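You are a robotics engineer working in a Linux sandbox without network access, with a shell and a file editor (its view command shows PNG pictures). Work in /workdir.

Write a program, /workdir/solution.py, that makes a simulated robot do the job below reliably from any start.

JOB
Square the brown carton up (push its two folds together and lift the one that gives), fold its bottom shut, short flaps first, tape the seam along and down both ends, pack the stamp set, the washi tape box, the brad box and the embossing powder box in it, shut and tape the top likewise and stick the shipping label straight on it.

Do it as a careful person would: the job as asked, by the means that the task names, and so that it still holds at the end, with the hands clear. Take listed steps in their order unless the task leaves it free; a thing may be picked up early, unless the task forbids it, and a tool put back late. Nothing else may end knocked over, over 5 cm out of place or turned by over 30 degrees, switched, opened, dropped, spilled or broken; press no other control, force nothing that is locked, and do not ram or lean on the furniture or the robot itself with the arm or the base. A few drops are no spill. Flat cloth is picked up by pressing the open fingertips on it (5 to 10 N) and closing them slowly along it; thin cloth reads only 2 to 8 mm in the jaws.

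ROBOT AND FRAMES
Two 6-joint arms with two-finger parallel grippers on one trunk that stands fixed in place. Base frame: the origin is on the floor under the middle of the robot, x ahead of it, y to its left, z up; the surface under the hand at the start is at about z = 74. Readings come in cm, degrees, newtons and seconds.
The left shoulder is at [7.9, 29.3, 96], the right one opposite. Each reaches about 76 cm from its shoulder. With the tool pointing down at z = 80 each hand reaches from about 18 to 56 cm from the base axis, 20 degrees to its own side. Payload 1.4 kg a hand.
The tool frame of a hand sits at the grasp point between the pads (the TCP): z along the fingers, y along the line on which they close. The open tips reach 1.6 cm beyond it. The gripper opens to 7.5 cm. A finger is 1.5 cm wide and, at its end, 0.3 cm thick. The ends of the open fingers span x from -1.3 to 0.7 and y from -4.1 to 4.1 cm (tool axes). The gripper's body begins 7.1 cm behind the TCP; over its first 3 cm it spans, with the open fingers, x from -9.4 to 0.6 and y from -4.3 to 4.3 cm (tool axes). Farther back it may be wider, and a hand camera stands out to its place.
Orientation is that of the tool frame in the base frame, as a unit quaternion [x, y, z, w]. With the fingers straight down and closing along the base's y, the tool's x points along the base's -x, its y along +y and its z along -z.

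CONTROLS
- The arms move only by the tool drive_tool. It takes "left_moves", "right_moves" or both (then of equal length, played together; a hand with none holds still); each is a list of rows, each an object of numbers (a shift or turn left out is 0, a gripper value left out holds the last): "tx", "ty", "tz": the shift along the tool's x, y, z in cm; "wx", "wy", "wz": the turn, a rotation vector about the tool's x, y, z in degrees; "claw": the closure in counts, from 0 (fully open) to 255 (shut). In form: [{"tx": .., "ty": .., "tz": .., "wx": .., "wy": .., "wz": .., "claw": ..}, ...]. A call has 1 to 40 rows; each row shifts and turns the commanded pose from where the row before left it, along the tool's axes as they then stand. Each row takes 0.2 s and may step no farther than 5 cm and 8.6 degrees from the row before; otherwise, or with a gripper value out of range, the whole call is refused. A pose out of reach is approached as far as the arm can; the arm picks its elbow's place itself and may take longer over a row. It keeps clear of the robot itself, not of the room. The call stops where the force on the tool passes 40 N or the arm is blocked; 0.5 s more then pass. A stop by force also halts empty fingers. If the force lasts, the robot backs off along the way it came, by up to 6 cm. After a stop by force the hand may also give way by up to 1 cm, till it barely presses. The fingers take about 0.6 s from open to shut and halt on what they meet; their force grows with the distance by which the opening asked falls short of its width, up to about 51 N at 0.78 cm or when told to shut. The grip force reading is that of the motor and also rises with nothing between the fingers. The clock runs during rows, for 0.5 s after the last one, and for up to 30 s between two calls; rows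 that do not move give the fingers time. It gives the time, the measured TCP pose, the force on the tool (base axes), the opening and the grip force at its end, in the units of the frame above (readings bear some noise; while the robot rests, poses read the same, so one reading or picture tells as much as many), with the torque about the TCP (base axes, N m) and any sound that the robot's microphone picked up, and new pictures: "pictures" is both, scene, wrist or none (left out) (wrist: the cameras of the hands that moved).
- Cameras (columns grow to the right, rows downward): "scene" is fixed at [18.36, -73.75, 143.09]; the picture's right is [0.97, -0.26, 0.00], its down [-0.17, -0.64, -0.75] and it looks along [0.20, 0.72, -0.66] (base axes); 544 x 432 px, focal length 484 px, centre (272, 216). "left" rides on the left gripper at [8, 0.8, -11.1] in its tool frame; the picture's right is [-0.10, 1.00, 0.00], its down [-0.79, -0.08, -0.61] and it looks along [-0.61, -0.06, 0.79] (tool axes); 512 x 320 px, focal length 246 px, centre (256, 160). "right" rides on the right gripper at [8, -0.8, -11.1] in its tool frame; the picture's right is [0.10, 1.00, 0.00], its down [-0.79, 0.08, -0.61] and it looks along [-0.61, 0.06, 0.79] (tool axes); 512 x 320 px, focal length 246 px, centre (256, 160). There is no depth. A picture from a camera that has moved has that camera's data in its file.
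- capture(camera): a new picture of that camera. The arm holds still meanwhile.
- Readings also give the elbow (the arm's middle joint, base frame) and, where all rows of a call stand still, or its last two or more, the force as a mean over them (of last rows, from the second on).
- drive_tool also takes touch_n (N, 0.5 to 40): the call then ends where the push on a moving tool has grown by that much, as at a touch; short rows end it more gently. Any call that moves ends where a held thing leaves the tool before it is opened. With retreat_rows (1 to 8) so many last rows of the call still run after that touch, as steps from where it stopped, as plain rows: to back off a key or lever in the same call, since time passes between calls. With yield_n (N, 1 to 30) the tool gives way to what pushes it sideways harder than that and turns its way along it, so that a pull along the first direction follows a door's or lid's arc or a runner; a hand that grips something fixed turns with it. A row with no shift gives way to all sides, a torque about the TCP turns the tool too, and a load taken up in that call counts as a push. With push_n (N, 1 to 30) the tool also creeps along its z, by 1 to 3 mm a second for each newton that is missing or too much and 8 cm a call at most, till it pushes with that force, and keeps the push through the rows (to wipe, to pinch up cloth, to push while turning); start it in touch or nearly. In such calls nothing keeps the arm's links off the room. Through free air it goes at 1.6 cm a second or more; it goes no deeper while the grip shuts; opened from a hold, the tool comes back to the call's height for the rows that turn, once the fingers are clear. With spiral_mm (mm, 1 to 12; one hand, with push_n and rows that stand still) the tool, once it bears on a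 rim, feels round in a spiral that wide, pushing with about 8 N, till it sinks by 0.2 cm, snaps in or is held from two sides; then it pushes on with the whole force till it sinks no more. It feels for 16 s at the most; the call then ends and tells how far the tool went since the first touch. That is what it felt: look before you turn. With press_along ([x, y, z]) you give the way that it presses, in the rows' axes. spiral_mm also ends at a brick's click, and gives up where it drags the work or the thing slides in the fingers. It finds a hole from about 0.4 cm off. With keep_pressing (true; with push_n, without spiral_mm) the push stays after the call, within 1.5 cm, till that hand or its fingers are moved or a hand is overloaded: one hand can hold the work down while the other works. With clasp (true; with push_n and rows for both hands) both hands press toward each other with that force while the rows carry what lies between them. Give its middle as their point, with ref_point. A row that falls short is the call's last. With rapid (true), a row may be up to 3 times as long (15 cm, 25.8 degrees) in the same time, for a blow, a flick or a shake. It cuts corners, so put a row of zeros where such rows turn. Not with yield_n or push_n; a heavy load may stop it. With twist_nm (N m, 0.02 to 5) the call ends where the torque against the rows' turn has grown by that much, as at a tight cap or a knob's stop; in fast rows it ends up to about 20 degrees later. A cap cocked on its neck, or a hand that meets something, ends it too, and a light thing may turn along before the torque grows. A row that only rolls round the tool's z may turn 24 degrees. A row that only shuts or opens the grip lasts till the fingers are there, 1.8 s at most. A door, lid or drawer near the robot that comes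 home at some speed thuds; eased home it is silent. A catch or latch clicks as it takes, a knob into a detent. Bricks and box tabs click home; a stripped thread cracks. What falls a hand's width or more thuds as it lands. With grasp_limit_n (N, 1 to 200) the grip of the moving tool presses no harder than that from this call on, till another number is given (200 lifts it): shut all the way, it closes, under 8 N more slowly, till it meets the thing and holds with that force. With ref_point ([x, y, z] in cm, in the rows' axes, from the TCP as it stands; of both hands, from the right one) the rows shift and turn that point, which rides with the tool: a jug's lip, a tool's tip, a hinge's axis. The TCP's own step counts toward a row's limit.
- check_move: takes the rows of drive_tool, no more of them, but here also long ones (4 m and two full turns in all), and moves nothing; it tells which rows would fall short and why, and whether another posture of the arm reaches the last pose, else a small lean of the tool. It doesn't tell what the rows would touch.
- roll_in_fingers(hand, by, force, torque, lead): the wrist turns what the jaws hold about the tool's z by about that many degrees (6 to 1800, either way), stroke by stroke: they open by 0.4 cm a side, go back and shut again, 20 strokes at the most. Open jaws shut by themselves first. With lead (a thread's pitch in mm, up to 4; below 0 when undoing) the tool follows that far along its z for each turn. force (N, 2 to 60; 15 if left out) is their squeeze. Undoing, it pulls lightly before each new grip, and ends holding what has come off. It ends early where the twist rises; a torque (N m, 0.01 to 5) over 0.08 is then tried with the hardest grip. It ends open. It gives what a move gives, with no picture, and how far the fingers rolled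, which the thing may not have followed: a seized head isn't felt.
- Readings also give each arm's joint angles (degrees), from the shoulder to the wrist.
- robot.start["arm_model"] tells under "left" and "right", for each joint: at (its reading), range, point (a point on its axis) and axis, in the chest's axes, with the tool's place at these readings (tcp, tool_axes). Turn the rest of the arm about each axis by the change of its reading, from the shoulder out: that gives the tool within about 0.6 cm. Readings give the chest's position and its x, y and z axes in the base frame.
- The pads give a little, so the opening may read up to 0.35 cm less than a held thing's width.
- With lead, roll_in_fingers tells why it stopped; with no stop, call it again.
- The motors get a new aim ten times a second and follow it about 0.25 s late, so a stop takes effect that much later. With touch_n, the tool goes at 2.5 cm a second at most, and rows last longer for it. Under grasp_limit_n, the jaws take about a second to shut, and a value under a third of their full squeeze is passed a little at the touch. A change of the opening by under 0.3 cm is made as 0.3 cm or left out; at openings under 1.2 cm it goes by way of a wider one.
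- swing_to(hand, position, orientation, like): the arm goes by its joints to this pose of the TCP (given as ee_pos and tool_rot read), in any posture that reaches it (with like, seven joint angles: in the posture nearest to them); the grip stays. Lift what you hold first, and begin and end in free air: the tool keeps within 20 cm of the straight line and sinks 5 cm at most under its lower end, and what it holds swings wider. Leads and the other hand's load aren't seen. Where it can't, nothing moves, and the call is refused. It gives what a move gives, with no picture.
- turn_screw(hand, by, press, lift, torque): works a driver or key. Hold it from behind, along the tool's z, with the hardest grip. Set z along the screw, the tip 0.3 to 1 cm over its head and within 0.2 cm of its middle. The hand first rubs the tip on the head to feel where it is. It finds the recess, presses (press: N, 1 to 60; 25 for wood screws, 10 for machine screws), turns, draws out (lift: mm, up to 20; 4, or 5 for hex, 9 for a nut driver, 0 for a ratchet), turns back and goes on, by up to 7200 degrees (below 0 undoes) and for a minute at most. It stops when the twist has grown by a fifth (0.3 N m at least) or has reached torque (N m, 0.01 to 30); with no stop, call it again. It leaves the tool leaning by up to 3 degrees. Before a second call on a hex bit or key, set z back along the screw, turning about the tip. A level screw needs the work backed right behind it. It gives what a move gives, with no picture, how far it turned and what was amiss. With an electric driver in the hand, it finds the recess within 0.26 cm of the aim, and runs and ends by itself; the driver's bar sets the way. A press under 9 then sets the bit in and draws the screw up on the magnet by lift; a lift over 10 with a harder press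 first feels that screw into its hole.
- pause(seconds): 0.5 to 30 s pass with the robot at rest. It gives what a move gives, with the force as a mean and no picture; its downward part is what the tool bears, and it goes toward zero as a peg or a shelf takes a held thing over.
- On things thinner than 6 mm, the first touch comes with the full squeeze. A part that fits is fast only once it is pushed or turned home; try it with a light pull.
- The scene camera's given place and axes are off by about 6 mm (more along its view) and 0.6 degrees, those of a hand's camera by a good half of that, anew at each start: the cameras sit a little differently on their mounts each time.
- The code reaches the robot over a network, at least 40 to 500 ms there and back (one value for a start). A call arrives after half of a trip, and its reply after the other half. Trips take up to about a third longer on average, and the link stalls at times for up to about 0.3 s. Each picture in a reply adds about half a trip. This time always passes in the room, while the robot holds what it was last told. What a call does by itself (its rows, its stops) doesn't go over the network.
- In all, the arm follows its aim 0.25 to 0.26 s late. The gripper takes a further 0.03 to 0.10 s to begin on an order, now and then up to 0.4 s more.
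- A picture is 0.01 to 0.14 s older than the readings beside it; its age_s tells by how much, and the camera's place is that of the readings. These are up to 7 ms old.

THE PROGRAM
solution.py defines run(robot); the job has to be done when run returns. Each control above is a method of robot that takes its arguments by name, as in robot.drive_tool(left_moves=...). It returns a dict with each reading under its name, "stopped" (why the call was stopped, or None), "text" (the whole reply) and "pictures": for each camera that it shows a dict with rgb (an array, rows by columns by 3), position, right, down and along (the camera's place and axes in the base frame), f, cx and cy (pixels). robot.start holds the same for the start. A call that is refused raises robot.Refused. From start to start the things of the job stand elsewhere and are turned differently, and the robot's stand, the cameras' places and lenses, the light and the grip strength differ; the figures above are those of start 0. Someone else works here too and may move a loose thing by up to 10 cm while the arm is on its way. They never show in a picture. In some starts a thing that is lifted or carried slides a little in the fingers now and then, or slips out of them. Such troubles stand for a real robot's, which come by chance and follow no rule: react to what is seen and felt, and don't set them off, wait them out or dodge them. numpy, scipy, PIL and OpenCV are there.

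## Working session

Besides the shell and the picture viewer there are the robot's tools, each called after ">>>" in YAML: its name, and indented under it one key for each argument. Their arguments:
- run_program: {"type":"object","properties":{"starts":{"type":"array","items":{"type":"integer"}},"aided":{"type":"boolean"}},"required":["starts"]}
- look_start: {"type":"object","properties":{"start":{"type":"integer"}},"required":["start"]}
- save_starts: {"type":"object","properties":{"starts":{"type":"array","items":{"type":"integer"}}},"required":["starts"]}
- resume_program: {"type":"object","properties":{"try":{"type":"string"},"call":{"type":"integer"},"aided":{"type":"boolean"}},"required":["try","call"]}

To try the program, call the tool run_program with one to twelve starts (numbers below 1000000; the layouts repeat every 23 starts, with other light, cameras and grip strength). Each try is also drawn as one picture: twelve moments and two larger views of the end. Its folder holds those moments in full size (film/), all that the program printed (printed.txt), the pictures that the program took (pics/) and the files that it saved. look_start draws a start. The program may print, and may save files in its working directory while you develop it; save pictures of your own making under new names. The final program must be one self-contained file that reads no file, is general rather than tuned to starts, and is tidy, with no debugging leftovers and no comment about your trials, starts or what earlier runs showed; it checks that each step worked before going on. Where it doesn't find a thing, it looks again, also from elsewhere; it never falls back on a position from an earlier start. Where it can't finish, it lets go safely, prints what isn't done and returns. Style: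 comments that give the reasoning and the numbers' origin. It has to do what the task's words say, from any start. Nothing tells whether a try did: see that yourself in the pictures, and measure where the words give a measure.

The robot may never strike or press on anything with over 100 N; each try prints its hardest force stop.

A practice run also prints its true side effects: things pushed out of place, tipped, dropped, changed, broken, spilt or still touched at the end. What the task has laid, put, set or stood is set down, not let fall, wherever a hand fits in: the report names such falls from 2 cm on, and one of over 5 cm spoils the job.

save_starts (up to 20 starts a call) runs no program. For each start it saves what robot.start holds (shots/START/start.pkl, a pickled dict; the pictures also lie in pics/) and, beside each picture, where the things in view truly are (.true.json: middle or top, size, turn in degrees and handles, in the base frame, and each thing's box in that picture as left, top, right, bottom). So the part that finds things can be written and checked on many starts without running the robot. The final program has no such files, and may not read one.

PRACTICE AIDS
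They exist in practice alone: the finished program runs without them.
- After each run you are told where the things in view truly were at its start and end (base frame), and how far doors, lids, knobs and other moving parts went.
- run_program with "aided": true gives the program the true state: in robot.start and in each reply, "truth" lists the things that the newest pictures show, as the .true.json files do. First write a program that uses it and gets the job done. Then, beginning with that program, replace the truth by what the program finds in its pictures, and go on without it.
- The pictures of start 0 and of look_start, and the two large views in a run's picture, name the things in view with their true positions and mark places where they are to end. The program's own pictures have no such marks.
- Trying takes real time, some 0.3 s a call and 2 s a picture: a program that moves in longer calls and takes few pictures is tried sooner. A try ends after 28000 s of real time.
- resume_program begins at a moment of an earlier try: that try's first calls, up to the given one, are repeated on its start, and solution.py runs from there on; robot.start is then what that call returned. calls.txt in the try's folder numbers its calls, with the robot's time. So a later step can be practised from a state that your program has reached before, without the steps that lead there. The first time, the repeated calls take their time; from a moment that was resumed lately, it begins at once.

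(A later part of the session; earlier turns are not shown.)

```bash
cd /workdir && cat src/g_tape.py src/i_job.py
```

```text
# ---------------------------------------------------------------------- taping

# The gun's handle is taken with the camera over the roll: only so can the wrist turn it nose down.
GRIP, HOLD, HANDLE_WIDTH = V(-5.8, -1.7, -0.4), Ry(-20) @ np.diag([1.0, -1.0, -1.0]), 2.1
GUN_LOAD = (4.5, HOLD.T @ (V(2.5, 0, 0) - GRIP))
GUN_BALLS = np.array([(*p, 2.8) for p in ring(ROLL, 2.3)[::3]] + [(x, -1.8, 0, 1.7) for x in range(-14, -2, 3)]
                     + [(*p, z, 1.3) for p in (ROLLER[:2], (12.5, -2.8), (10.5, -3.5)) for z in (-1.6, 0, 1.6)])
GUN_BALLS[:, :3] = (GUN_BALLS[:, :3] - GRIP) @ HOLD
NOSE_DOWN = frame(-X, -Z)  # the gun's axes in the carton's
# The roller's way: y, z over the rim, the gun's lean, and the push along y and downward. The roller's radius
# is 1.2. On the far wall the gun has to lean by over 50 degrees, or its blade meets the rim and cuts.
WALL, TOP = END + 1.2, CARD + 1.2
NEAR_END = [(-WALL, -6, 20, 4, 0), (-WALL, -3, 20, 4, -1), (-WALL, 0, 20, 3, -1), (0.35 - WALL, 1.2, 20, 2, 2),
            (-END, TOP, 20, 1, 4), (-8.5, TOP, 15, 1, 5), (-3.5, TOP, 5, 1, 5)]
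FAR_END = [(3, TOP, -10, 1, 5), (8, TOP, -28, 1, 5), (END, TOP, -38, 0.5, 4.5), (WALL - 0.35, 1.2, -43, -2, 3),
           (WALL, 0, -52, -3.5, 1.5), (WALL, -3, -55, -4, 1), (WALL, -6, -55, -4, 1)]
CUT = [(WALL, -6, -55), (WALL + 1.5, -5.5, -45), (WALL + 4.5, -4, -35), (WALL + 4, 5, -25)]


class TapeWork(CartonWork):
    def __init__(self, robot):
        super().__init__(robot)
        self.gun_home = None
        self.nose, self.hold = HOLD.T @ (ROLLER - GRIP), HOLD

    # ------------------------------------------------------- the gun on the table

    def slide_aim(self, place, way):
        back, pitch = way
        p, G = self.gun.on_table(place)
        return Aim(p + G @ V(-back, *GRIP[1:]), G @ Ry(-pitch) @ DOWN, O)

    def plan_slide(self, start, goal):
        def rate(way):
            aims = [self.slide_aim(place, way) for place in (start, goal)]
            return self.rate(self.right, aims + [backed(aim, 10) for aim in aims], self.obstacles(self.gun)[1:], (), 5)

        return best(itertools.product((7.5, 10, 12.5), (0, 15, -10, 30)), rate, 3)

    def slide_gun(self, goal):
        arm, start = self.right, self.gun.place()
        way, rating = self.plan_slide(start, goal)
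        if rating < -0.5:
            raise Trouble("the tape gun is out of reach")
        self.seize(arm, self.gun, lambda place: self.slide_aim(place, way), 5.5, HANDLE_WIDTH)
        self.move({arm: [self.slide_aim(start + share * (goal - start), way) for share in (0.33, 0.67, 1)]}, 1, 3)
        self.settle(arm, within=0.6)
        self.gun.p, self.gun.R = self.gun.on_table(goal)
        self.let_go(arm, 5)
        self.watch(self.gun, arm)

    def lift_aims(self, place, tip):
        """The gun would sag in the jaws if lifted flat, so it is first tipped up on the rim of its roll."""
        p, G = self.gun.on_table(place)
        rim = ROLL + V(0, 4.9, -2.8)
        aims = [Aim(p + G @ rim, G @ Rx(-angle) @ HOLD, HOLD.T @ (rim - GRIP)) for angle in (0, tip)]
        return aims + [aims[1].moved(9 * Z)]

    def plan_lift(self, place):
        def rate(tip):
            aims = self.lift_aims(place, tip)
            rating = self.rate(self.right, aims + [backed(aims[0], 10)], self.obstacles(self.gun)[1:], (), 5)
            return rating - (60 - tip) / 40

        return best((60, 45, 30), rate, 2.5)

    def stage_gun(self):
        """Slide it aside, out of the carton's way, and turn it till the wrist can take it."""
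        self.watch(self.gun, self.right)
        start = self.gun.place()
        if self.gun_home is None:
            self.gun_home = start
        roll = self.gun.on_table(self.gun_home)[0] + Rz(self.gun_home[2]) @ ROLL
        boxes, trial = self.obstacles(self.gun)[1:] + STAND, make_things()["tape gun"]

        def rate(place):
            trial.p, trial.R = trial.on_table(place)
            balls = np.c_[trial.p + (GUN_BALLS[:, :3] @ HOLD.T + GRIP) @ trial.R.T, GUN_BALLS[:, 3]]
            rating = min(self.plan_lift(place)[1], 1 + clearance(balls, boxes))
            return min(rating, self.plan_slide(start, place)[1], self.plan_slide(self.gun_home, place)[1]) \
                if rating > 0 else rating

        # The table is only known to reach as far as the handle lay, 6 cm beyond the roll's middle.
        options = sorted(itertools.product(range(0, -17, -4), (-6, -3, 0, 3), range(10, 71, 5)),
                         key=lambda o: -o[0] / 2 + 2 * o[1] + o[2] / 5)
        places = [V(*(roll + V(dx, dy, 0) - Rz(self.gun_home[2] + a) @ ROLL)[:2], self.gun_home[2] + a)
                  for dx, dy, a in options if roll[0] + dx > self.near_edge + 3]
        goal, rating = best(places, rate, 2.6)
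        self.note("stage", start, goal, rating)
        if rating < 0:
            raise Trouble("no place from which to take the tape gun")
        self.slide_gun(goal)

    def restore_gun(self):
        for _ in range(3):
            self.watch(self.gun, self.right)
            off = self.gun.place() - self.gun_home
            if norm(off[:2]) < 2 and abs(wrap(off[2])) < 10:
                return
            self.slide_gun(self.gun.place() - V(*off[:2], wrap(off[2])))
        raise Trouble("the tape gun is not back in its place")

    def take_gun(self):
        arm = self.right
        self.watch(self.gun, arm)
        if self.plan_lift(self.gun.place())[1] < 0.5:
            self.stage_gun()
        tip = self.plan_lift(self.gun.place())[0]
        self.seize(arm, self.gun, lambda place: self.lift_aims(place, tip)[0], 5.5, HANDLE_WIDTH)
        _, tipped, up = self.lift_aims(self.gun.place(), tip)
        self.move({arm: tipped}, swing=4)
        arm.load, arm.cargo = GUN_LOAD, GUN_BALLS
        self.gun_rest, self.gun.p = self.gun.place(), None
        self.move({arm: up}, step=1.5)

    def lay_gun_down(self):
        arm = self.right
        flat, tipped, up = self.lift_aims(self.gun_rest, self.plan_lift(self.gun_rest)[0])
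        self.go({arm: up}, pace=0.7)
        self.move({arm: tipped}, step=1)
        arm.load = None
        self.move({arm: flat}, swing=4)
        self.gun.p, self.gun.R = self.gun.on_table(self.gun_rest)
        self.let_go(arm, 5.5)

    # -------------------------------------------------------- the gun in the hand

    def measure_gun(self):
        """Show it to the left hand's camera: it may have slid or turned in the jaws."""
        arm = self.right

        def show(way):
            x, y, z, yaw = way
            return Aim(V(x, y, z), Rz(yaw) @ NOSE_DOWN @ HOLD, HOLD.T @ (ROLL - GRIP))

        way, _ = best(itertools.product((44, 48, 40), (-34, -40), (96, 100), (-40, -25)),
                      lambda way: self.rate(arm, [show(way)], self.obstacles()))
        self.go({arm: show(way)}, pace=0.7)
        p, R = arm.pose()

        def pose(x):
            G = R @ HOLD.T @ turn(x[3:])
            return p + R @ HOLD.T @ x[:3] - G @ GRIP, G

        x, views = np.zeros(6), self.look(self.scene)
        hub = pose(x)[0] + pose(x)[1] @ ROLL
        for side in (V(0.7, 0.2, -1), V(-0.1, 0.9, -0.7), V(-0.6, 0.6, -1)):
            views += self.peer(self.left, hub[None], 24, 36, unit(pose(x)[1] @ side), 0.12)
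        for within in (5, 1.5):
            sights = sights_of(self.gun, views, within, pose(x))
            x = fit_pose(sights, pose, np.zeros(6), V(1.5, 0.3, 0.6, 1, 10, 1))
        centre, G = pose(x)
        self.note("gun", centre, G, x, agreement(sights, centre, G), len(sights))
        if agreement(sights, centre, G) < 1 or abs(x[4]) > 15:
            raise Trouble("the tape gun does not sit well in the hand")
        self.nose, self.hold = R.T @ (centre + G @ ROLLER - p), G.T @ R

    def gun_aim(self, carton, y, z, lean, along=0.0, down=0.0):
        G = carton.R
        return Aim(carton.p + G @ V(0, y, HEIGHT / 2 + z), G @ Rx(lean) @ NOSE_DOWN @ self.hold, self.nose,
                   G @ V(0, along, -down))

    @staticmethod
    def press_aim(carton, way, up=0.0, force=0.0):
        """The left fingertips on the top, at x and y, the hand swung, laid over and rolled so far."""
        x, y, swing, lean, roll = way
        return Aim(carton.p + carton.R @ V(x, y, HEIGHT / 2 + CARD + up),
                   carton.R @ Rz(-swing) @ Rx(-lean) @ Rz(-roll) @ DOWN,
                   V(0.6, 0, 1.6) if roll > 45 else V(-0.3, 0.3, 1.6), -force * Z)

    def plan_taping(self, carton):
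        """The left hand first holds both flaps ahead of the gun, then the far one beside the gun's way."""
        shut = carton.moved(carton.p, carton.R)
        shut.flaps[0] = 90
        boxes, left, right = self.obstacles(self.carton), self.left, self.right
        near = [self.gun_aim(shut, *key) for key in ((-WALL - 2.5, -6, 20), NEAR_END[0], NEAR_END[-1])]
        far = [near[-1]] + [self.gun_aim(shut, *key) for key in FAR_END[1::2] + FAR_END[-1:] + CUT[2:]]
        with as_if_holding(right, GUN_BALLS):
            ratings = [self.rate(right, near + far[1:], boxes, (), HANDLE_WIDTH)]
            if ratings[0] < 0:
                return None, ratings[0]

            def rate(way, guns, width, force):
                aims = [self.press_aim(shut, way, *key) for key in ((0,), (0, force), (6.5 if width else 3,))]
                rating = self.rate(left, aims, boxes, shut.boxes(), width)
                widths = {left: width / 2, right: HANDLE_WIDTH}
                return min(rating, *(2 * self.apart({left: aims[0], right: gun}, widths) - 1 for gun in guns)) \
                    if rating > 0 else rating

            ahead = best([(0, 6, 0, lean, 90) for lean in (40, 48, 32, 56)], lambda way: rate(way, near, 7, 14), 2.5)
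            beside = best([(5.6, y, swing, lean, roll) for y in (6, 8.5) for lean in (77, 68, 55) for roll in (90, 15)
                           for swing in (40, 50, 30, 20)], lambda way: rate(way, far, 0, 8), 2)
        return (ahead[0], beside[0]), min(*ratings, ahead[1], beside[1])

    def tape(self):
        """One strip: up the near end, along the seam, down the far end."""
        left, right = self.arms
        self.take_gun()
        self.measure_gun()
        waiting = [self.gun_aim(self.carton, -WALL - gap, z, 20) for z in (-3, -6) for gap in (7, 5, 3.5)]
        self.go({right: best(waiting, lambda aim: self.rate(right, [aim], self.obstacles(), (), HANDLE_WIDTH), 2.5)[0]}, pace=0.7)
        self.watch_carton(left)
        carton = self.carton
        ways, rating = self.plan_taping(carton)
        if rating < -0.5:
            raise Trouble("no room for the tape gun")
        ahead, beside = ways

        def press(way, *keys):
            self.move({left: [self.press_aim(carton, way, *key) for key in keys]}, step=0.8)
            self.note("press", carton.R.T @ (left.point() - left.aim.p))

        def roll(keys):
            for key in keys:
                self.move({right: self.gun_aim(carton, *key)}, step=0.5, swing=3)
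                self.note("roll", key, carton.R.T @ (right.point() - right.aim.p))

        self.go({left: self.press_aim(carton, ahead, 8)}, {left: 7})
        self.check_carton()
        press(ahead, (6.5,), (3, 3), (0, 9), (0, 14))
        self.grip({left: 3.5})
        carton.flaps[0] = 90
        self.move({right: self.gun_aim(carton, -WALL - 2.5, -6, 20)})
        self.settle(right)
        roll([(-WALL, -6, 20)] + NEAR_END)
        press(ahead, (0,), (4,))
        self.go({left: self.press_aim(carton, beside, 3)}, {left: 0})
        press(beside, (0,), (0, 8))
        roll(FAR_END + CUT)
        press(beside, (0,), (3,))
        self.park(left)
        self.lay_gun_down()


# --------------------------------------------------------------------- the job


class Job(PackWork):
    def rate_flaps(self, carton):
        rating = self.rate_shorts(carton)
        return min(rating, self.plan_longs(carton)[1]) if rating > 0 else rating

    def shut(self, most):
        self.bring(self.rate_flaps, (15, 25, 5), V(41, -14))
        self.fold_shorts(most, 20)
        self.watch_carton(*self.arms)
        self.fold_longs()
        self.watch_carton(*self.arms)
        self.bring(lambda carton: self.plan_taping(carton)[1], (35, 28, 42, 20), V(43, -18))

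    def turn_over(self):
        self.tumble()
        self.tumble()
        self.carton.R = self.carton.R @ Ry(180)
        self.carton.flaps = self.carton.flaps[::-1, [2, 1, 0, 3]]

    def pack_all(self):
        self.bring(lambda c: min(self.rate_packing(c), self.rate_flaps(c)), (15, 25, 5), V(41, -14))
        self.spread_shorts()
        self.watch_carton(*self.arms)
        for name in GOODS:
            self.pack(self.things[name])

    def steps(self):
        return [("seen", self.survey), ("staged", self.stage_gun), ("square", self.square_up), ("up", self.tumble),
                ("shut1", lambda: self.shut(155)), ("taped1", self.tape), ("over", self.turn_over),
                ("packed", self.pack_all), ("shut2", lambda: self.shut(142)), ("taped2", self.tape),
                ("restored", self.restore_gun), ("labelled", self.stick_label)]
```

```bash
cd /workdir && cat src/h_pack.py src/dev.py exp/common.py exp/e21.py tools/build.py tools/out.sh tools/mont.py tools/crop.py
```

```text
# --------------------------------------------------------------------- packing

# For each box: its place in the carton, and the grip (pitch, and how far off its middle) with which the hand
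# fits in. The low ones go under the near short flap and the far end stays empty, so both flaps can bend deep.
SLOTS = dict(zip(GOODS, (((2.8, -5.3), (10, 2)), ((-2.9, 1.2), (0, -1)), ((-3.1, -5.9), (18, 0)), ((2.9, 2.6), (-2, -2)))))
SIDE_TILT = 12  # the hand leans to the middle, clear of the long flaps


class PackWork(TapeWork):
    @staticmethod
    def box_aim(thing, p, R, way):
        """The fingers 1.9 cm deep on the box's long sides; the jaws straighten a box that lies askew in them."""
        pitch, along, turned = way
        I = R @ Rz(turned)
        return Aim(p + R @ V(along * np.sign(cos(turned)), 0, thing.height - 0.3), I @ Ry(pitch) @ DOWN, O)

    def rate_grip(self, arm, thing, place, way):
        aim = self.box_aim(thing, *thing.on_table(place), way)
        return self.rate(arm, [aim, backed(aim, 3), backed(aim, 10), aim.moved(7 * Z)], self.obstacles(thing)[1:], (), 6.8)

    def slot_aims(self, carton, thing):
        """From above the flaps down to the floor."""
        (x, y), grip = SLOTS[thing.name]
        length, width, height = thing.solids[0][1]
        z = CARD - HEIGHT / 2 + height / 2 * cos(SIDE_TILT) + width / 2 * sin(SIDE_TILT)
        tilt = np.sign(x) * SIDE_TILT
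        return [self.box_aim(thing, carton.p + carton.R @ V(x * across, y * along, z + up), carton.R @ Ry(-lean) @ Rz(90), (*grip, 0))
                for across, along, up, lean in ((0.3, 0.7, 17.5, 25), (0.5, 0.85, 10, 6), (1, 1, 3.5, tilt), (1, 1, 0, tilt))]

    def rate_packing(self, carton):
        aims = [aim for name in GOODS for aim in self.slot_aims(carton, self.things[name])]
        return min(self.rate(self.right, aims, self.obstacles(self.carton)[1:], (), 5), self.rate_shorts(carton, 4))

    def pick(self, arm, thing, way):
        self.seize(arm, thing, lambda place: self.box_aim(thing, *thing.on_table(place), way), 6.8, thing.solids[0][1][1])
        p, R = arm.aim.pose()
        arm.cargo = np.c_[(thing.boxes()[0].corners() - p) @ R, np.full(8, 0.3)]
        self.move({arm: arm.aim.moved(7 * Z)})

    def plan_direct(self, thing, place):
        ways = [(*SLOTS[thing.name][1], turned) for turned in (0, 180)]
        return best(ways, lambda way: self.rate_grip(self.right, thing, place, way), 3)

    def relay(self, thing):
        """Set a box down where the right hand can take it the way it has to go in."""
        start, boxes = thing.place(), self.obstacles(thing)[1:] + STAND
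        spots = [V(x, y, TABLE + 2) for x in np.arange(self.near_edge + 1, 58, 2.5) for y in np.arange(-44, start[1] + 12, 2.5)]
        spots = [p for p in spots if clearance(V(*p, 6)[None], boxes) > 0]
        spots.sort(key=lambda p: norm(p[:2] - start[:2]))
        goals = [place for p in spots for place in (V(*p[:2], yaw) for yaw in range(-90, 90, 30))
                 if self.plan_direct(thing, place)[1] > 2]
        grips = [(arm, (-pitch, 0, turned + skew)) for skew in (0, 20, -20) for pitch in (0, 15, 30, -15, 45, -30, 60)
                 for turned in (0, 180) for arm in self.arms]
        grips = [(arm, way, self.rate_grip(arm, thing, start, way) - abs(wrap(way[2], 180)) / 25) for arm, way in grips]
        grips = sorted((g for g in grips if g[2] > -0.5), key=lambda g: -min(g[2], 2.5))[:8]

        def rate(option):
            (arm, way, rating), goal, turned = option
            return min(rating + 1, self.rate_grip(arm, thing, goal, (way[0], 0, turned)))

        option, rating = best(itertools.product(grips, goals, (0, 180)), rate, 2.2)
        self.note("relay", thing, start, len(goals), len(grips), option and (option[0][0].side, option[0][1:], option[1:]), rating)
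        if rating < 0:
            raise Trouble("the %s is out of reach" % thing.name)
        (arm, way, _), goal, turned = option
        self.pick(arm, thing, way)
        down = self.box_aim(thing, *thing.on_table(goal), (way[0], 0, turned))
        self.go({arm: down.moved(7 * Z)}, but=[thing])
        self.move({arm: down.moved(1.5 * Z)})
        self.settle(arm)
        self.move({arm: down.moved(-0.3 * Z)}, step=0.6)
        thing.p, thing.R = thing.on_table(goal)
        self.let_go(arm, 6.5)
        if arm is self.left:
            self.park(arm)

    def pack(self, thing):
        arm = self.right
        for _ in range(3):
            self.watch(thing, min(self.arms, key=lambda a: norm(shoulder(a.sign) - thing.p)))
            self.park(self.left)
            way, rating = self.plan_direct(thing, thing.place())
            if rating > 0.8:
                break
            self.relay(thing)
        else:
            raise Trouble("the right hand cannot take the " + thing.name)
        self.pick(arm, thing, way)
        self.go({arm: self.slot_aims(self.carton, thing)[0]}, but=[thing])
        self.check_carton()
        above, *inside = self.slot_aims(self.carton, thing)
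        self.settle(arm)
        self.move({arm: inside}, step=1.2)
        self.note("slot", thing, self.carton.R.T @ (arm.point() - arm.aim.p))
        arm.cargo, thing.p = arm.cargo[:0], None
        self.grip({arm: arm.width + 1.1})
        self.move({arm: inside[-2::-1] + [above]}, step=1.5)

    # ------------------------------------------------------------------ labelling

    @staticmethod
    def label_aim(p, R, x, z, pitch):
        """The fingers one above the other, pointing along the label."""
        return Aim(p + R @ V(x, 0, z), R @ Ry(-pitch) @ Rz(-90) @ DOWN, O)

    def laying_aims(self, carton):
        """The label hangs from the fingers, so its far end lands first and the hand backs away as it sinks."""
        top, R = carton.p + (HEIGHT / 2 + CARD) * Z, carton.R @ Rz(-90)
        return [self.label_aim(top, R, x, z, 55) for x, z in ((-2.5, 13), (-2.5, 9), (-3, 7), (-4, 5), (-5, 3), (-5.5, 1.6))]

    @staticmethod
    def dab_aim(carton, x, y, up=0.0, force=0.0):
        return Aim(carton.p + carton.R @ V(x, y, HEIGHT / 2 + CARD + up), carton.R @ Ry(-28) @ Rx(10) @ DOWN, TIP, -force * Z)

    def rate_labelling(self, carton):
        boxes, aims = self.obstacles(self.carton), self.laying_aims(carton)
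        return min(self.rate(self.left, aims[::5] + [aims[-1].moved(4 * carton.R[:, 1])], boxes),
                   self.rate(self.right, [self.dab_aim(carton, *key) for key in ((0, -12, 6), (2.5, 4.5), (-2.5, -4.5))], boxes))

    def stick_label(self):
        left, right, label = self.left, self.right, self.label
        self.watch_carton(*self.arms)
        self.bring(self.rate_labelling, (25, 15, 35), V(40, -14))
        self.watch(label, left)

        def pinch(back, up=0.0):
            R = label.R if label.R[0, 0] > 0 else label.R @ Rz(180)
            return self.label_aim(label.p, R, -5.7 - back, 0.4 + up, 62)

        self.go({left: pinch(7, 3.5)}, {left: 3})
        self.confirm(label, left)
        self.move({left: pinch(3, 0.6)})
        self.settle(left)
        self.move({left: pinch(0)}, step=0.8)
        self.settle(left)
        self.grip({left: 0})
        self.note("pinch", left.width)
        self.move({left: [pinch(3, 1.5), pinch(8, 5), pinch(12, 12)]}, step=0.8)
        carton = self.carton
        aims = self.laying_aims(carton)
        left.cargo = np.array([(0, 0, z, 4) for z in (4, 8)], float)
        self.go({left: aims[0].moved(3 * Z), right: self.dab_aim(carton, 0, -14, 6)}, {right: 0}, pace=0.6)
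        self.check_carton()
        left.cargo = left.cargo[:0]
        self.move({left: aims[0]})
        self.settle(left)
        self.move({left: aims[1:]}, step=0.7)
        self.move({right: [self.dab_aim(carton, 0, 0, 4), self.dab_aim(carton, 0, 0), self.dab_aim(carton, 0, 0, 0, 10)]}, step=1)
        self.grip({left: 1.2})
        self.move({left: [aims[-1].moved(4 * carton.R[:, 1]), aims[-1].moved(8 * carton.R[:, 1] + 5 * Z)]}, step=0.8)
        self.move({right: [self.dab_aim(carton, 0, 0), self.dab_aim(carton, 0, 0, 3)]})
        self.park(left)
        for x, y in ((0, 4.3), (2.3, 4.3), (2.3, -4.3), (-2.3, -4.3), (-2.3, 4.3)):
            self.move({right: [self.dab_aim(carton, x, y, *key) for key in ((3,), (0,), (0, 7), (0,), (3,))]}, step=1.5)
        self.park(right)

# ------------------------------------------------------------------ dev only
import pickle, base64, zlib, traceback, time
np.set_printoptions(precision=2, suppress=True, linewidth=200)
RESUME = None
CAL = None

def enc(o, memo):
    if isinstance(o, Spy): return ('__spy__',)
    if isinstance(o, (list, tuple)) and not hasattr(o, '_fields'): return type(o)(enc(x, memo) for x in o)
    if isinstance(o, dict): return ('__dict__', [(enc(k, memo), enc(v, memo)) for k, v in o.items()])
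    if type(o).__name__ in globals() and globals()[type(o).__name__] is type(o) and hasattr(o, '__dict__'):
        if id(o) in memo: return ('__ref__', id(o))
        memo[id(o)] = 1
        return ('__obj__', id(o), type(o).__name__, enc({k: v for k, v in o.__dict__.items() if not k.startswith('_')}, memo))
    return o

def dec(o, memo, spy):
    if isinstance(o, tuple) and len(o) and isinstance(o[0], str):
        if o[0] == '__spy__': return spy
        if o[0] == '__dict__': return {dec(k, memo, spy): dec(v, memo, spy) for k, v in o[1]}
        if o[0] == '__ref__': return memo[o[1]]
        if o[0] == '__obj__':
            memo[o[1]] = x = object.__new__(globals()[o[2]]); x.__dict__.update(dec(o[3], memo, spy)); return x
    if isinstance(o, (list, tuple)): return type(o)(dec(x, memo, spy) for x in o)
    if isinstance(o, dict): return {k: dec(v, memo, spy) for k, v in o.items()}
    return o

class Spy:
    def __init__(s, robot):
        s.r = robot; s.start = robot.start; s.Refused = robot.Refused; s.n = 0; s.truth = {}; s.marks = {}; s.log = []; s.last = {}
        s.take(robot.start, 'start')
    def take(s, r, tag):
        if 'left_ee_pos' in r: s.last = {k: v for k, v in r.items() if k not in ('pictures', 'truth', 'text')}
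        for t in r.get('truth') or []: s.truth[t['name']] = t
        if r.get('pictures'):
            pics = {k: dict(v, rgb=cv2.imencode('.png', v['rgb'])[1]) for k, v in r['pictures'].items()}
            s.log.append(dict(n=s.n, tag=tag, pictures=pics, truth=r.get('truth'), last=s.last))
        if r.get('stopped') or 'short' in r.get('text', '') or 'sound' in r.get('text', '') or 'heard' in r.get('text', ''):
            print('   >>#%d' % s.n, [l[:230] for l in r['text'].split('\n') if not l.startswith(('left_', 'right_', 'chest', 'time_s', 'right joints', 'left joints', 'pictures', 'stops so'))])
        return r
    def __getattr__(s, name):
        f = getattr(s.r, name)
        def call(**k):
            r = f(**k); s.n += 1
            return s.take(r, k.get('camera', name))
        return call
    def mark(s, name, state):
        s.marks[name] = zlib.compress(pickle.dumps(dict(n=s.n, truth=s.truth, last=s.last, state=enc(state, {}))))
        print('MARK', name, s.n, 't', s.last.get('time_s'))
    def resume(s):
        d = pickle.loads(zlib.decompress(base64.b64decode(RESUME))); s.n, s.truth, s.last = d['n'], d['truth'], d['last']
        return dec(d['state'], {}, s)
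    def save(s):
        pickle.dump(s.marks, open('marks.pkl', 'wb')); pickle.dump(s.log, open('log.pkl', 'wb'))

def tell(b, *arms, tag=''):
    for a in arms or b.arms:
        print('#%d' % b.robot.n, tag, a.side[0], 'aim', np.round(a.aim.p, 1), 'err', a.point() - a.aim.p, np.round(rotvec(a.pose()[1] @ a.aim.R.T), 1), 'push', np.round(a.push(), 1), 'w', a.width, 'q', np.round(a.q).astype(int))

def snap(b, *cams):
    for c in cams: b.robot.capture(camera=c)

def angles(b, *cams):
    snap(b, *cams); T = b.robot.truth
    print('#%d   ang' % b.robot.n, ' '.join(f"{''.join(w[0] for w in n.split()[2:])}={t['now']:.0f}" for n, t in sorted(T.items()) if 'now' in t and not n.endswith(('back wall', 'left wall'))), [v for k, v in T.get('brown carton', {}).items() if k in ('centre', 'yaw', 'tilt')])

def run(robot):
    spy = Spy(robot); b = None
    try:
        b = spy.resume() if RESUME else begin(spy)
        main(b)
    except Exception:
        print(traceback.format_exc()[-700:])
        for c in ('scene', 'left', 'right'): robot.capture(camera=c)
    finally:
        pass
        spy.save()

def fmt(a):
    if isinstance(a,Carton): return 'C(%.1f,%.1f,%.1f s%.0f)'%(*a.p[:2],heading(a.R),a.shear)
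    if isinstance(a,Thing): return a.name[:5]
    if isinstance(a,(float,np.floating)): return '%.2g'%a if abs(a)<1 else '%.1f'%a
    if isinstance(a,np.ndarray): return '['+' '.join('%.1f'%x for x in a.ravel())+']'
    if isinstance(a,(tuple,list)): return '('+' '.join(map(fmt,a))+')'
    return str(a)
def truth_line(b):
    T=b.robot.truth
    if 'brown carton left wall' not in T or 'brown carton right wall' not in T: return ''
    l,r=[V(*T['brown carton %s wall'%s]['centre']) for s in SIDES]; y=(l-r)*np.sign((l-r)[1]); m=(l+r)/2
    A=lambda n:'%.0f'%T['brown carton '+n]['now'] if 'brown carton '+n in T else '?'
    return 'true(%.1f,%.1f,%.1f,%.1f) s%s'%(*m,np.degrees(np.arctan2(-y[0],y[1])),A('right wall'))+''.join(' %s:'%e[0]+'/'.join(A('%s %s flap'%(w,e)) for w in ('left','right','front','back')) for e in ('bottom','top'))
class Dev(Job):
    def note(s,tag,*a):
        extra=''
        if tag in ('lift','up','over','carried','shorts','flat') and FILM: snap(s,'scene','left')
        if tag in ('watch','shear','lift','up','over','carried','shorts','flat'): extra=truth_line(s)
        if tag=='gun':
            t=s.robot.truth.get('red tape gun'); G=a[1]; a=(a[0],)+a[2:]
            if t: extra='centre off %s handle off %s'%(fmt(G.T@(V(*t['centre'])-a[0])),fmt(G.T@(V(*t['handles'][0])-a[0])-V(-9.34,-1.7,0)))
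        print('#%d'%s.robot.n,tag,*map(fmt,a),extra)
FILM=True
def begin(spy):
    b=Dev(spy); b.done=0; return b
def steps(b,last=None):
    for name,step in b.steps()[b.done:]:
        t=time.time(); step(); b.done+=1; b.robot.mark(name,b); print('   real %.0f s'%(time.time()-t))
        if name==last: break
def main(b):
    steps(b,'taped1')
# build.py exp/eN.py [run[:start] mark]
import sys,pickle,base64,glob,zlib,os
s=''.join(open(f).read() for f in sorted(glob.glob('src/[a-z]_*.py')))+open('src/dev.py').read()+open('exp/common.py').read()+open(sys.argv[1]).read()
if len(sys.argv)>2:
    r=sys.argv[2].split(':'); d=glob.glob(f'runs/{int(r[0]):03d}_start'+(r[1] if len(r)>1 else '*'))[0]
    m=pickle.load(open(d+'/marks.pkl','rb'))[sys.argv[3]]
    s=s.replace('RESUME = None','RESUME = %r'%base64.b64encode(m).decode())
    print('resume',d,pickle.loads(zlib.decompress(m))['n'])
open('solution.py','w').write(s)
#!/bin/bash
d=$(ls -d /workdir/runs/* | tail -1); [ -n "$1" ] && d=$(ls -d /workdir/runs/$1* | tail -1)
grep -v "^[ .]*$" $d/printed.txt | cut -c1-${2:-190}
import sys, cv2, numpy as np
# mont.py out scale cols files...
out=sys.argv[1]; s=float(sys.argv[2]); cols=int(sys.argv[3]); fs=sys.argv[4:]
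ims=[cv2.imread(f) for f in fs]
ims=[cv2.resize(i,None,fx=s,fy=s,interpolation=cv2.INTER_CUBIC if s>1 else cv2.INTER_AREA) for i in ims]
h=max(i.shape[0] for i in ims); w=max(i.shape[1] for i in ims)
rows=(len(ims)+cols-1)//cols
M=np.zeros((rows*h,cols*w,3),np.uint8)
for k,i in enumerate(ims):
    r,c=divmod(k,cols); M[r*h:r*h+i.shape[0],c*w:c*w+i.shape[1]]=i
    t='/'.join(fs[k].split('/')[-3:]).replace('pics/','').replace('.png','')
    cv2.putText(M,t[-34:],(c*w+3,r*h+12),0,0.42,(0,255,255),1)
cv2.imwrite(out,M)
# crop.py run pattern cols scale x0 x1 y0 y1 [first last]
import cv2,glob,numpy as np,sys
a=sys.argv; f=sorted(glob.glob(f'/workdir/runs/{int(a[1]):03d}*/{a[2]}')); cols=int(a[3]); s=float(a[4]); x0,x1,y0,y1=map(int,a[5:9])
if len(a)>9: f=f[int(a[9]):int(a[10]) if len(a)>10 else None]
ims=[]
for x in f:
    i=cv2.resize(cv2.imread(x)[y0:y1,x0:x1],(int((x1-x0)*s),int((y1-y0)*s)),interpolation=cv2.INTER_CUBIC if s>1 else cv2.INTER_AREA); cv2.putText(i,x.split('/')[-1][:-4],(3,12),0,.42,(0,255,255),1); ims.append(i)
while len(ims)%cols: ims.append(ims[0]*0)
cv2.imwrite('/workdir/v/a.png',np.vstack([np.hstack(ims[k:k+cols]) for k in range(0,len(ims),cols)]))
```

```bash
cd /workdir && bash tools/out.sh 064 | tail -30; ls runs/064_start13/pics | tail -30; ls runs/064_start13/film; sed -n 110,135p runs/064_start13/calls.txt | cut -c1-150
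```

```text
   real 42 s
#101 check C(37.3,-6.4,-0.3 s93) 0.34 0.99 
#103 clamp 20.8 ((38 45 0) (47 55 0)) [0.1 0.0 -0.1] [0.1 -0.0 -0.0] 
#106 carried true(31.6,-5.8,87.9,-0.3) s88 b:0/-0/0/0 t:1/-0/0/0
#113 watch C(36.0,-5.6,0.3 s93) 0.36 true(36.1,-5.8,85.9,0.6) s88 b:0/-0/0/0 t:1/-0/1/1
MARK up 113 t 239.1
   real 27 s
#117 check C(36.3,-6.1,-0.8 s93) 0.35 1.0 
#124 shorts [1.6 1.6 4.0] [-1.0 -4.0 4.5] true(35.8,-7.0,85.9,3.1) s77 b:25/34/-3/-6 t:1/-0/-2/4
#132 watch C(35.7,-8.1,22.9 s93) 0.19 true(34.3,-5.8,85.9,22.8) s71 b:11/16/-1/-3 t:1/-0/1/1
#137 watch C(33.7,-3.6,23.5 s93) 0.21 true(34.3,-5.8,85.9,22.8) s71 b:11/16/-1/-3 t:1/-0/1/1
#142 watch C(35.7,-8.1,24.1 s93) 0.25 true(34.3,-5.8,85.9,22.8) s71 b:11/16/-1/-3 t:1/-0/1/1
ne 2098, in run
    main(b)
    ~~~~^^^
  File "solution.py", line 2136, in main
    steps(b,'taped1')
    ~~~~~^^^^^^^^^^^^
  File "solution.py", line 2133, in steps
    t=time.time(); step(); b.done+=1; b.robot.mark(name,b); print('   real %.0f s'%(time.time()-t))
                   ~~~~^^
  File "solution.py", line 2024, in <lambda>
    ("shut1", lambda: self.shut(155)), ("taped1", self.tape), ("over", self.turn_over),
                      ~~~~~~~~~^^^^^
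  File "solution.py", line 2005, in shut
    self.fold_longs()
    ~~~~~~~~~~~~~~~^^
  File "solution.py", line 1575, in fold_longs
    raise Trouble("the long flaps are out of reach")
<run_path>.Trouble: the long flaps are out of reach
140_right.json
140_right.png
146_scene.json
146_scene.png
147_left.json
147_left.png
153_left.json
153_left.png
155_right.json
155_right.png
156_scene.json
156_scene.png
158_left.json
158_left.png
160_right.json
160_right.png
161_scene.json
161_scene.png
163_left.json
163_left.png
165_right.json
165_right.png
166_scene.json
166_scene.png
167_scene.json
167_scene.png
168_left.json
168_left.png
169_right.json
169_right.png
00_0s.png
01_21s.png
02_49s.png
03_79s.png
04_123s.png
05_139s.png
06_163s.png
07_184s.png
08_212s.png
09_240s.png
10_300s.png
11_328s.png
110 235.8 s capture
111 239.1 s drive_tool
112 239.4 s capture
113 239.8 s capture
114 250.2 s drive_tool
115 250.4 s capture
116 250.8 s capture
117 251.2 s capture
118 255.5 s drive_tool
119 256.6 s drive_tool
120 257.6 s drive_tool
121 260.9 s drive_tool
122 262.8 s drive_tool
123 263.1 s capture
124 263.4 s capture
125 266.7 s drive_tool
126 287.5 s pause
127 290.8 s drive_tool
128 294.1 s drive_tool
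129 294.4 s capture
130 299.1 s drive_tool
131 299.4 s capture
132 299.8 s capture
133 305.7 s drive_tool
134 305.9 s capture
135 310.5 s drive_tool
```

```bash
cd /workdir && ls runs/064_start13/pics | grep png | sed -n '/^13[0-9]/p' | tr '\n' ' '; python tools/mont.py v/a.png 1 3 runs/064_start13/pics/13[0-8]*.png runs/064_start13/film/09*.png
```

```text
132_left.png 135_right.png 136_scene.png 138_scene.png 139_left.png 
```

View /workdir/v/a.png

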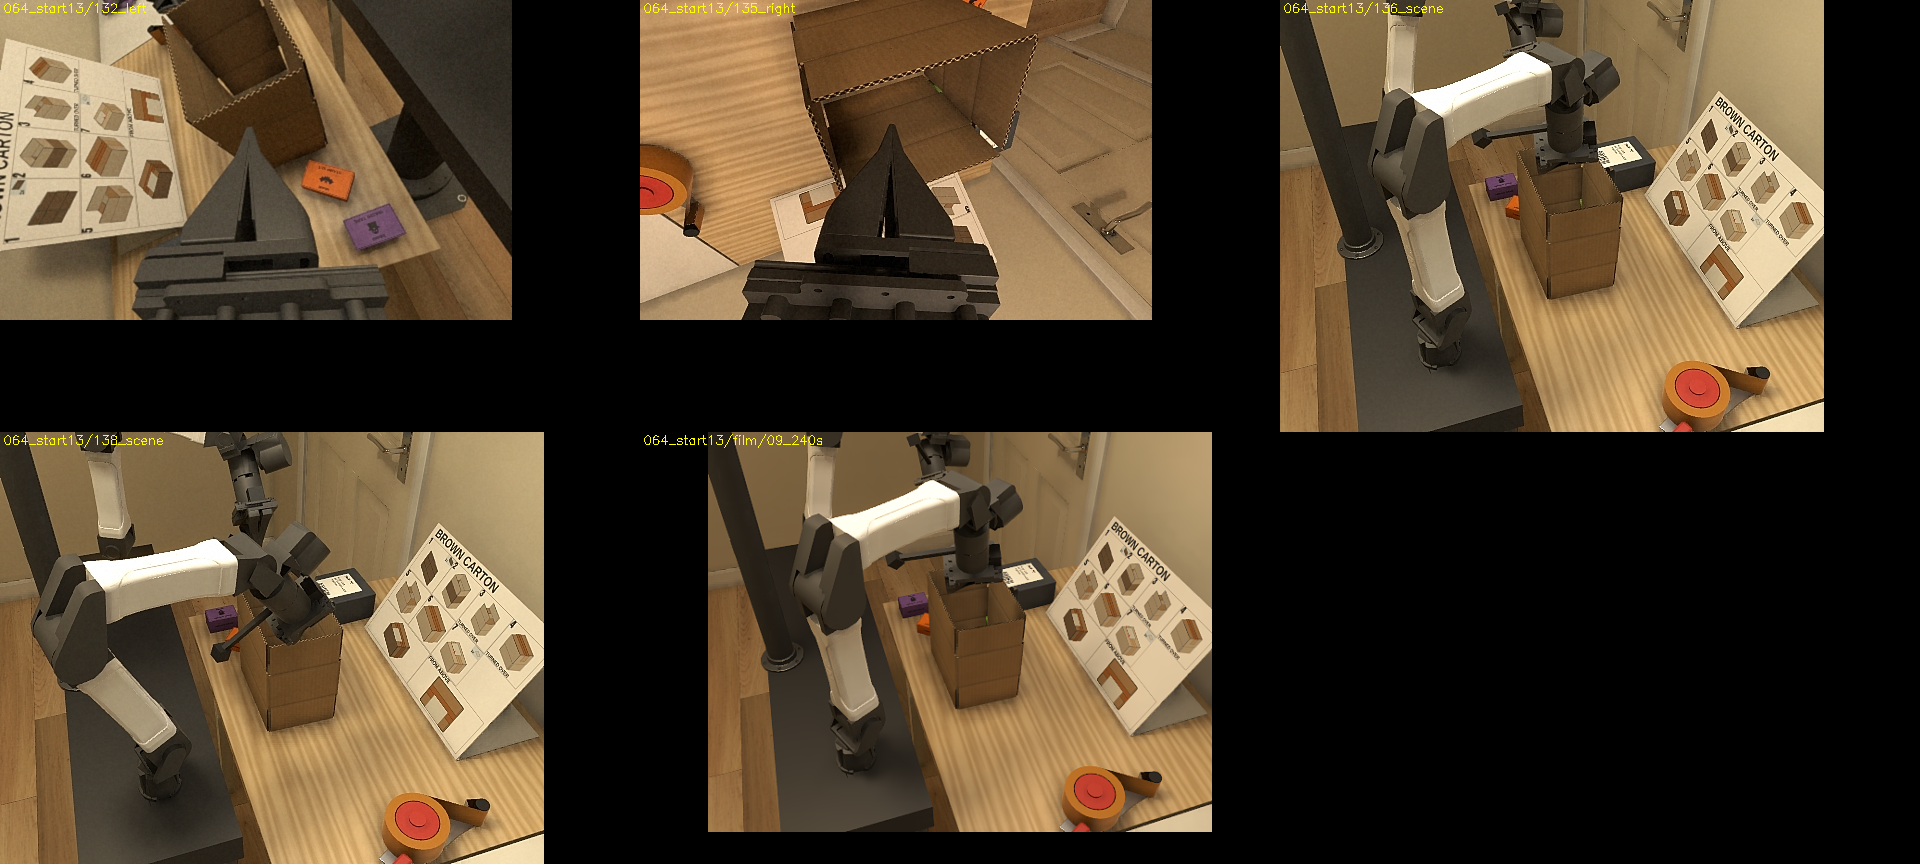

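```bash
cd /workdir && python tools/mont.py v/a.png 1 3 runs/064_start13/pics/139*.png runs/064_start13/pics/14*.png runs/064_start13/film/10*.png
```

```text
(no output)
```

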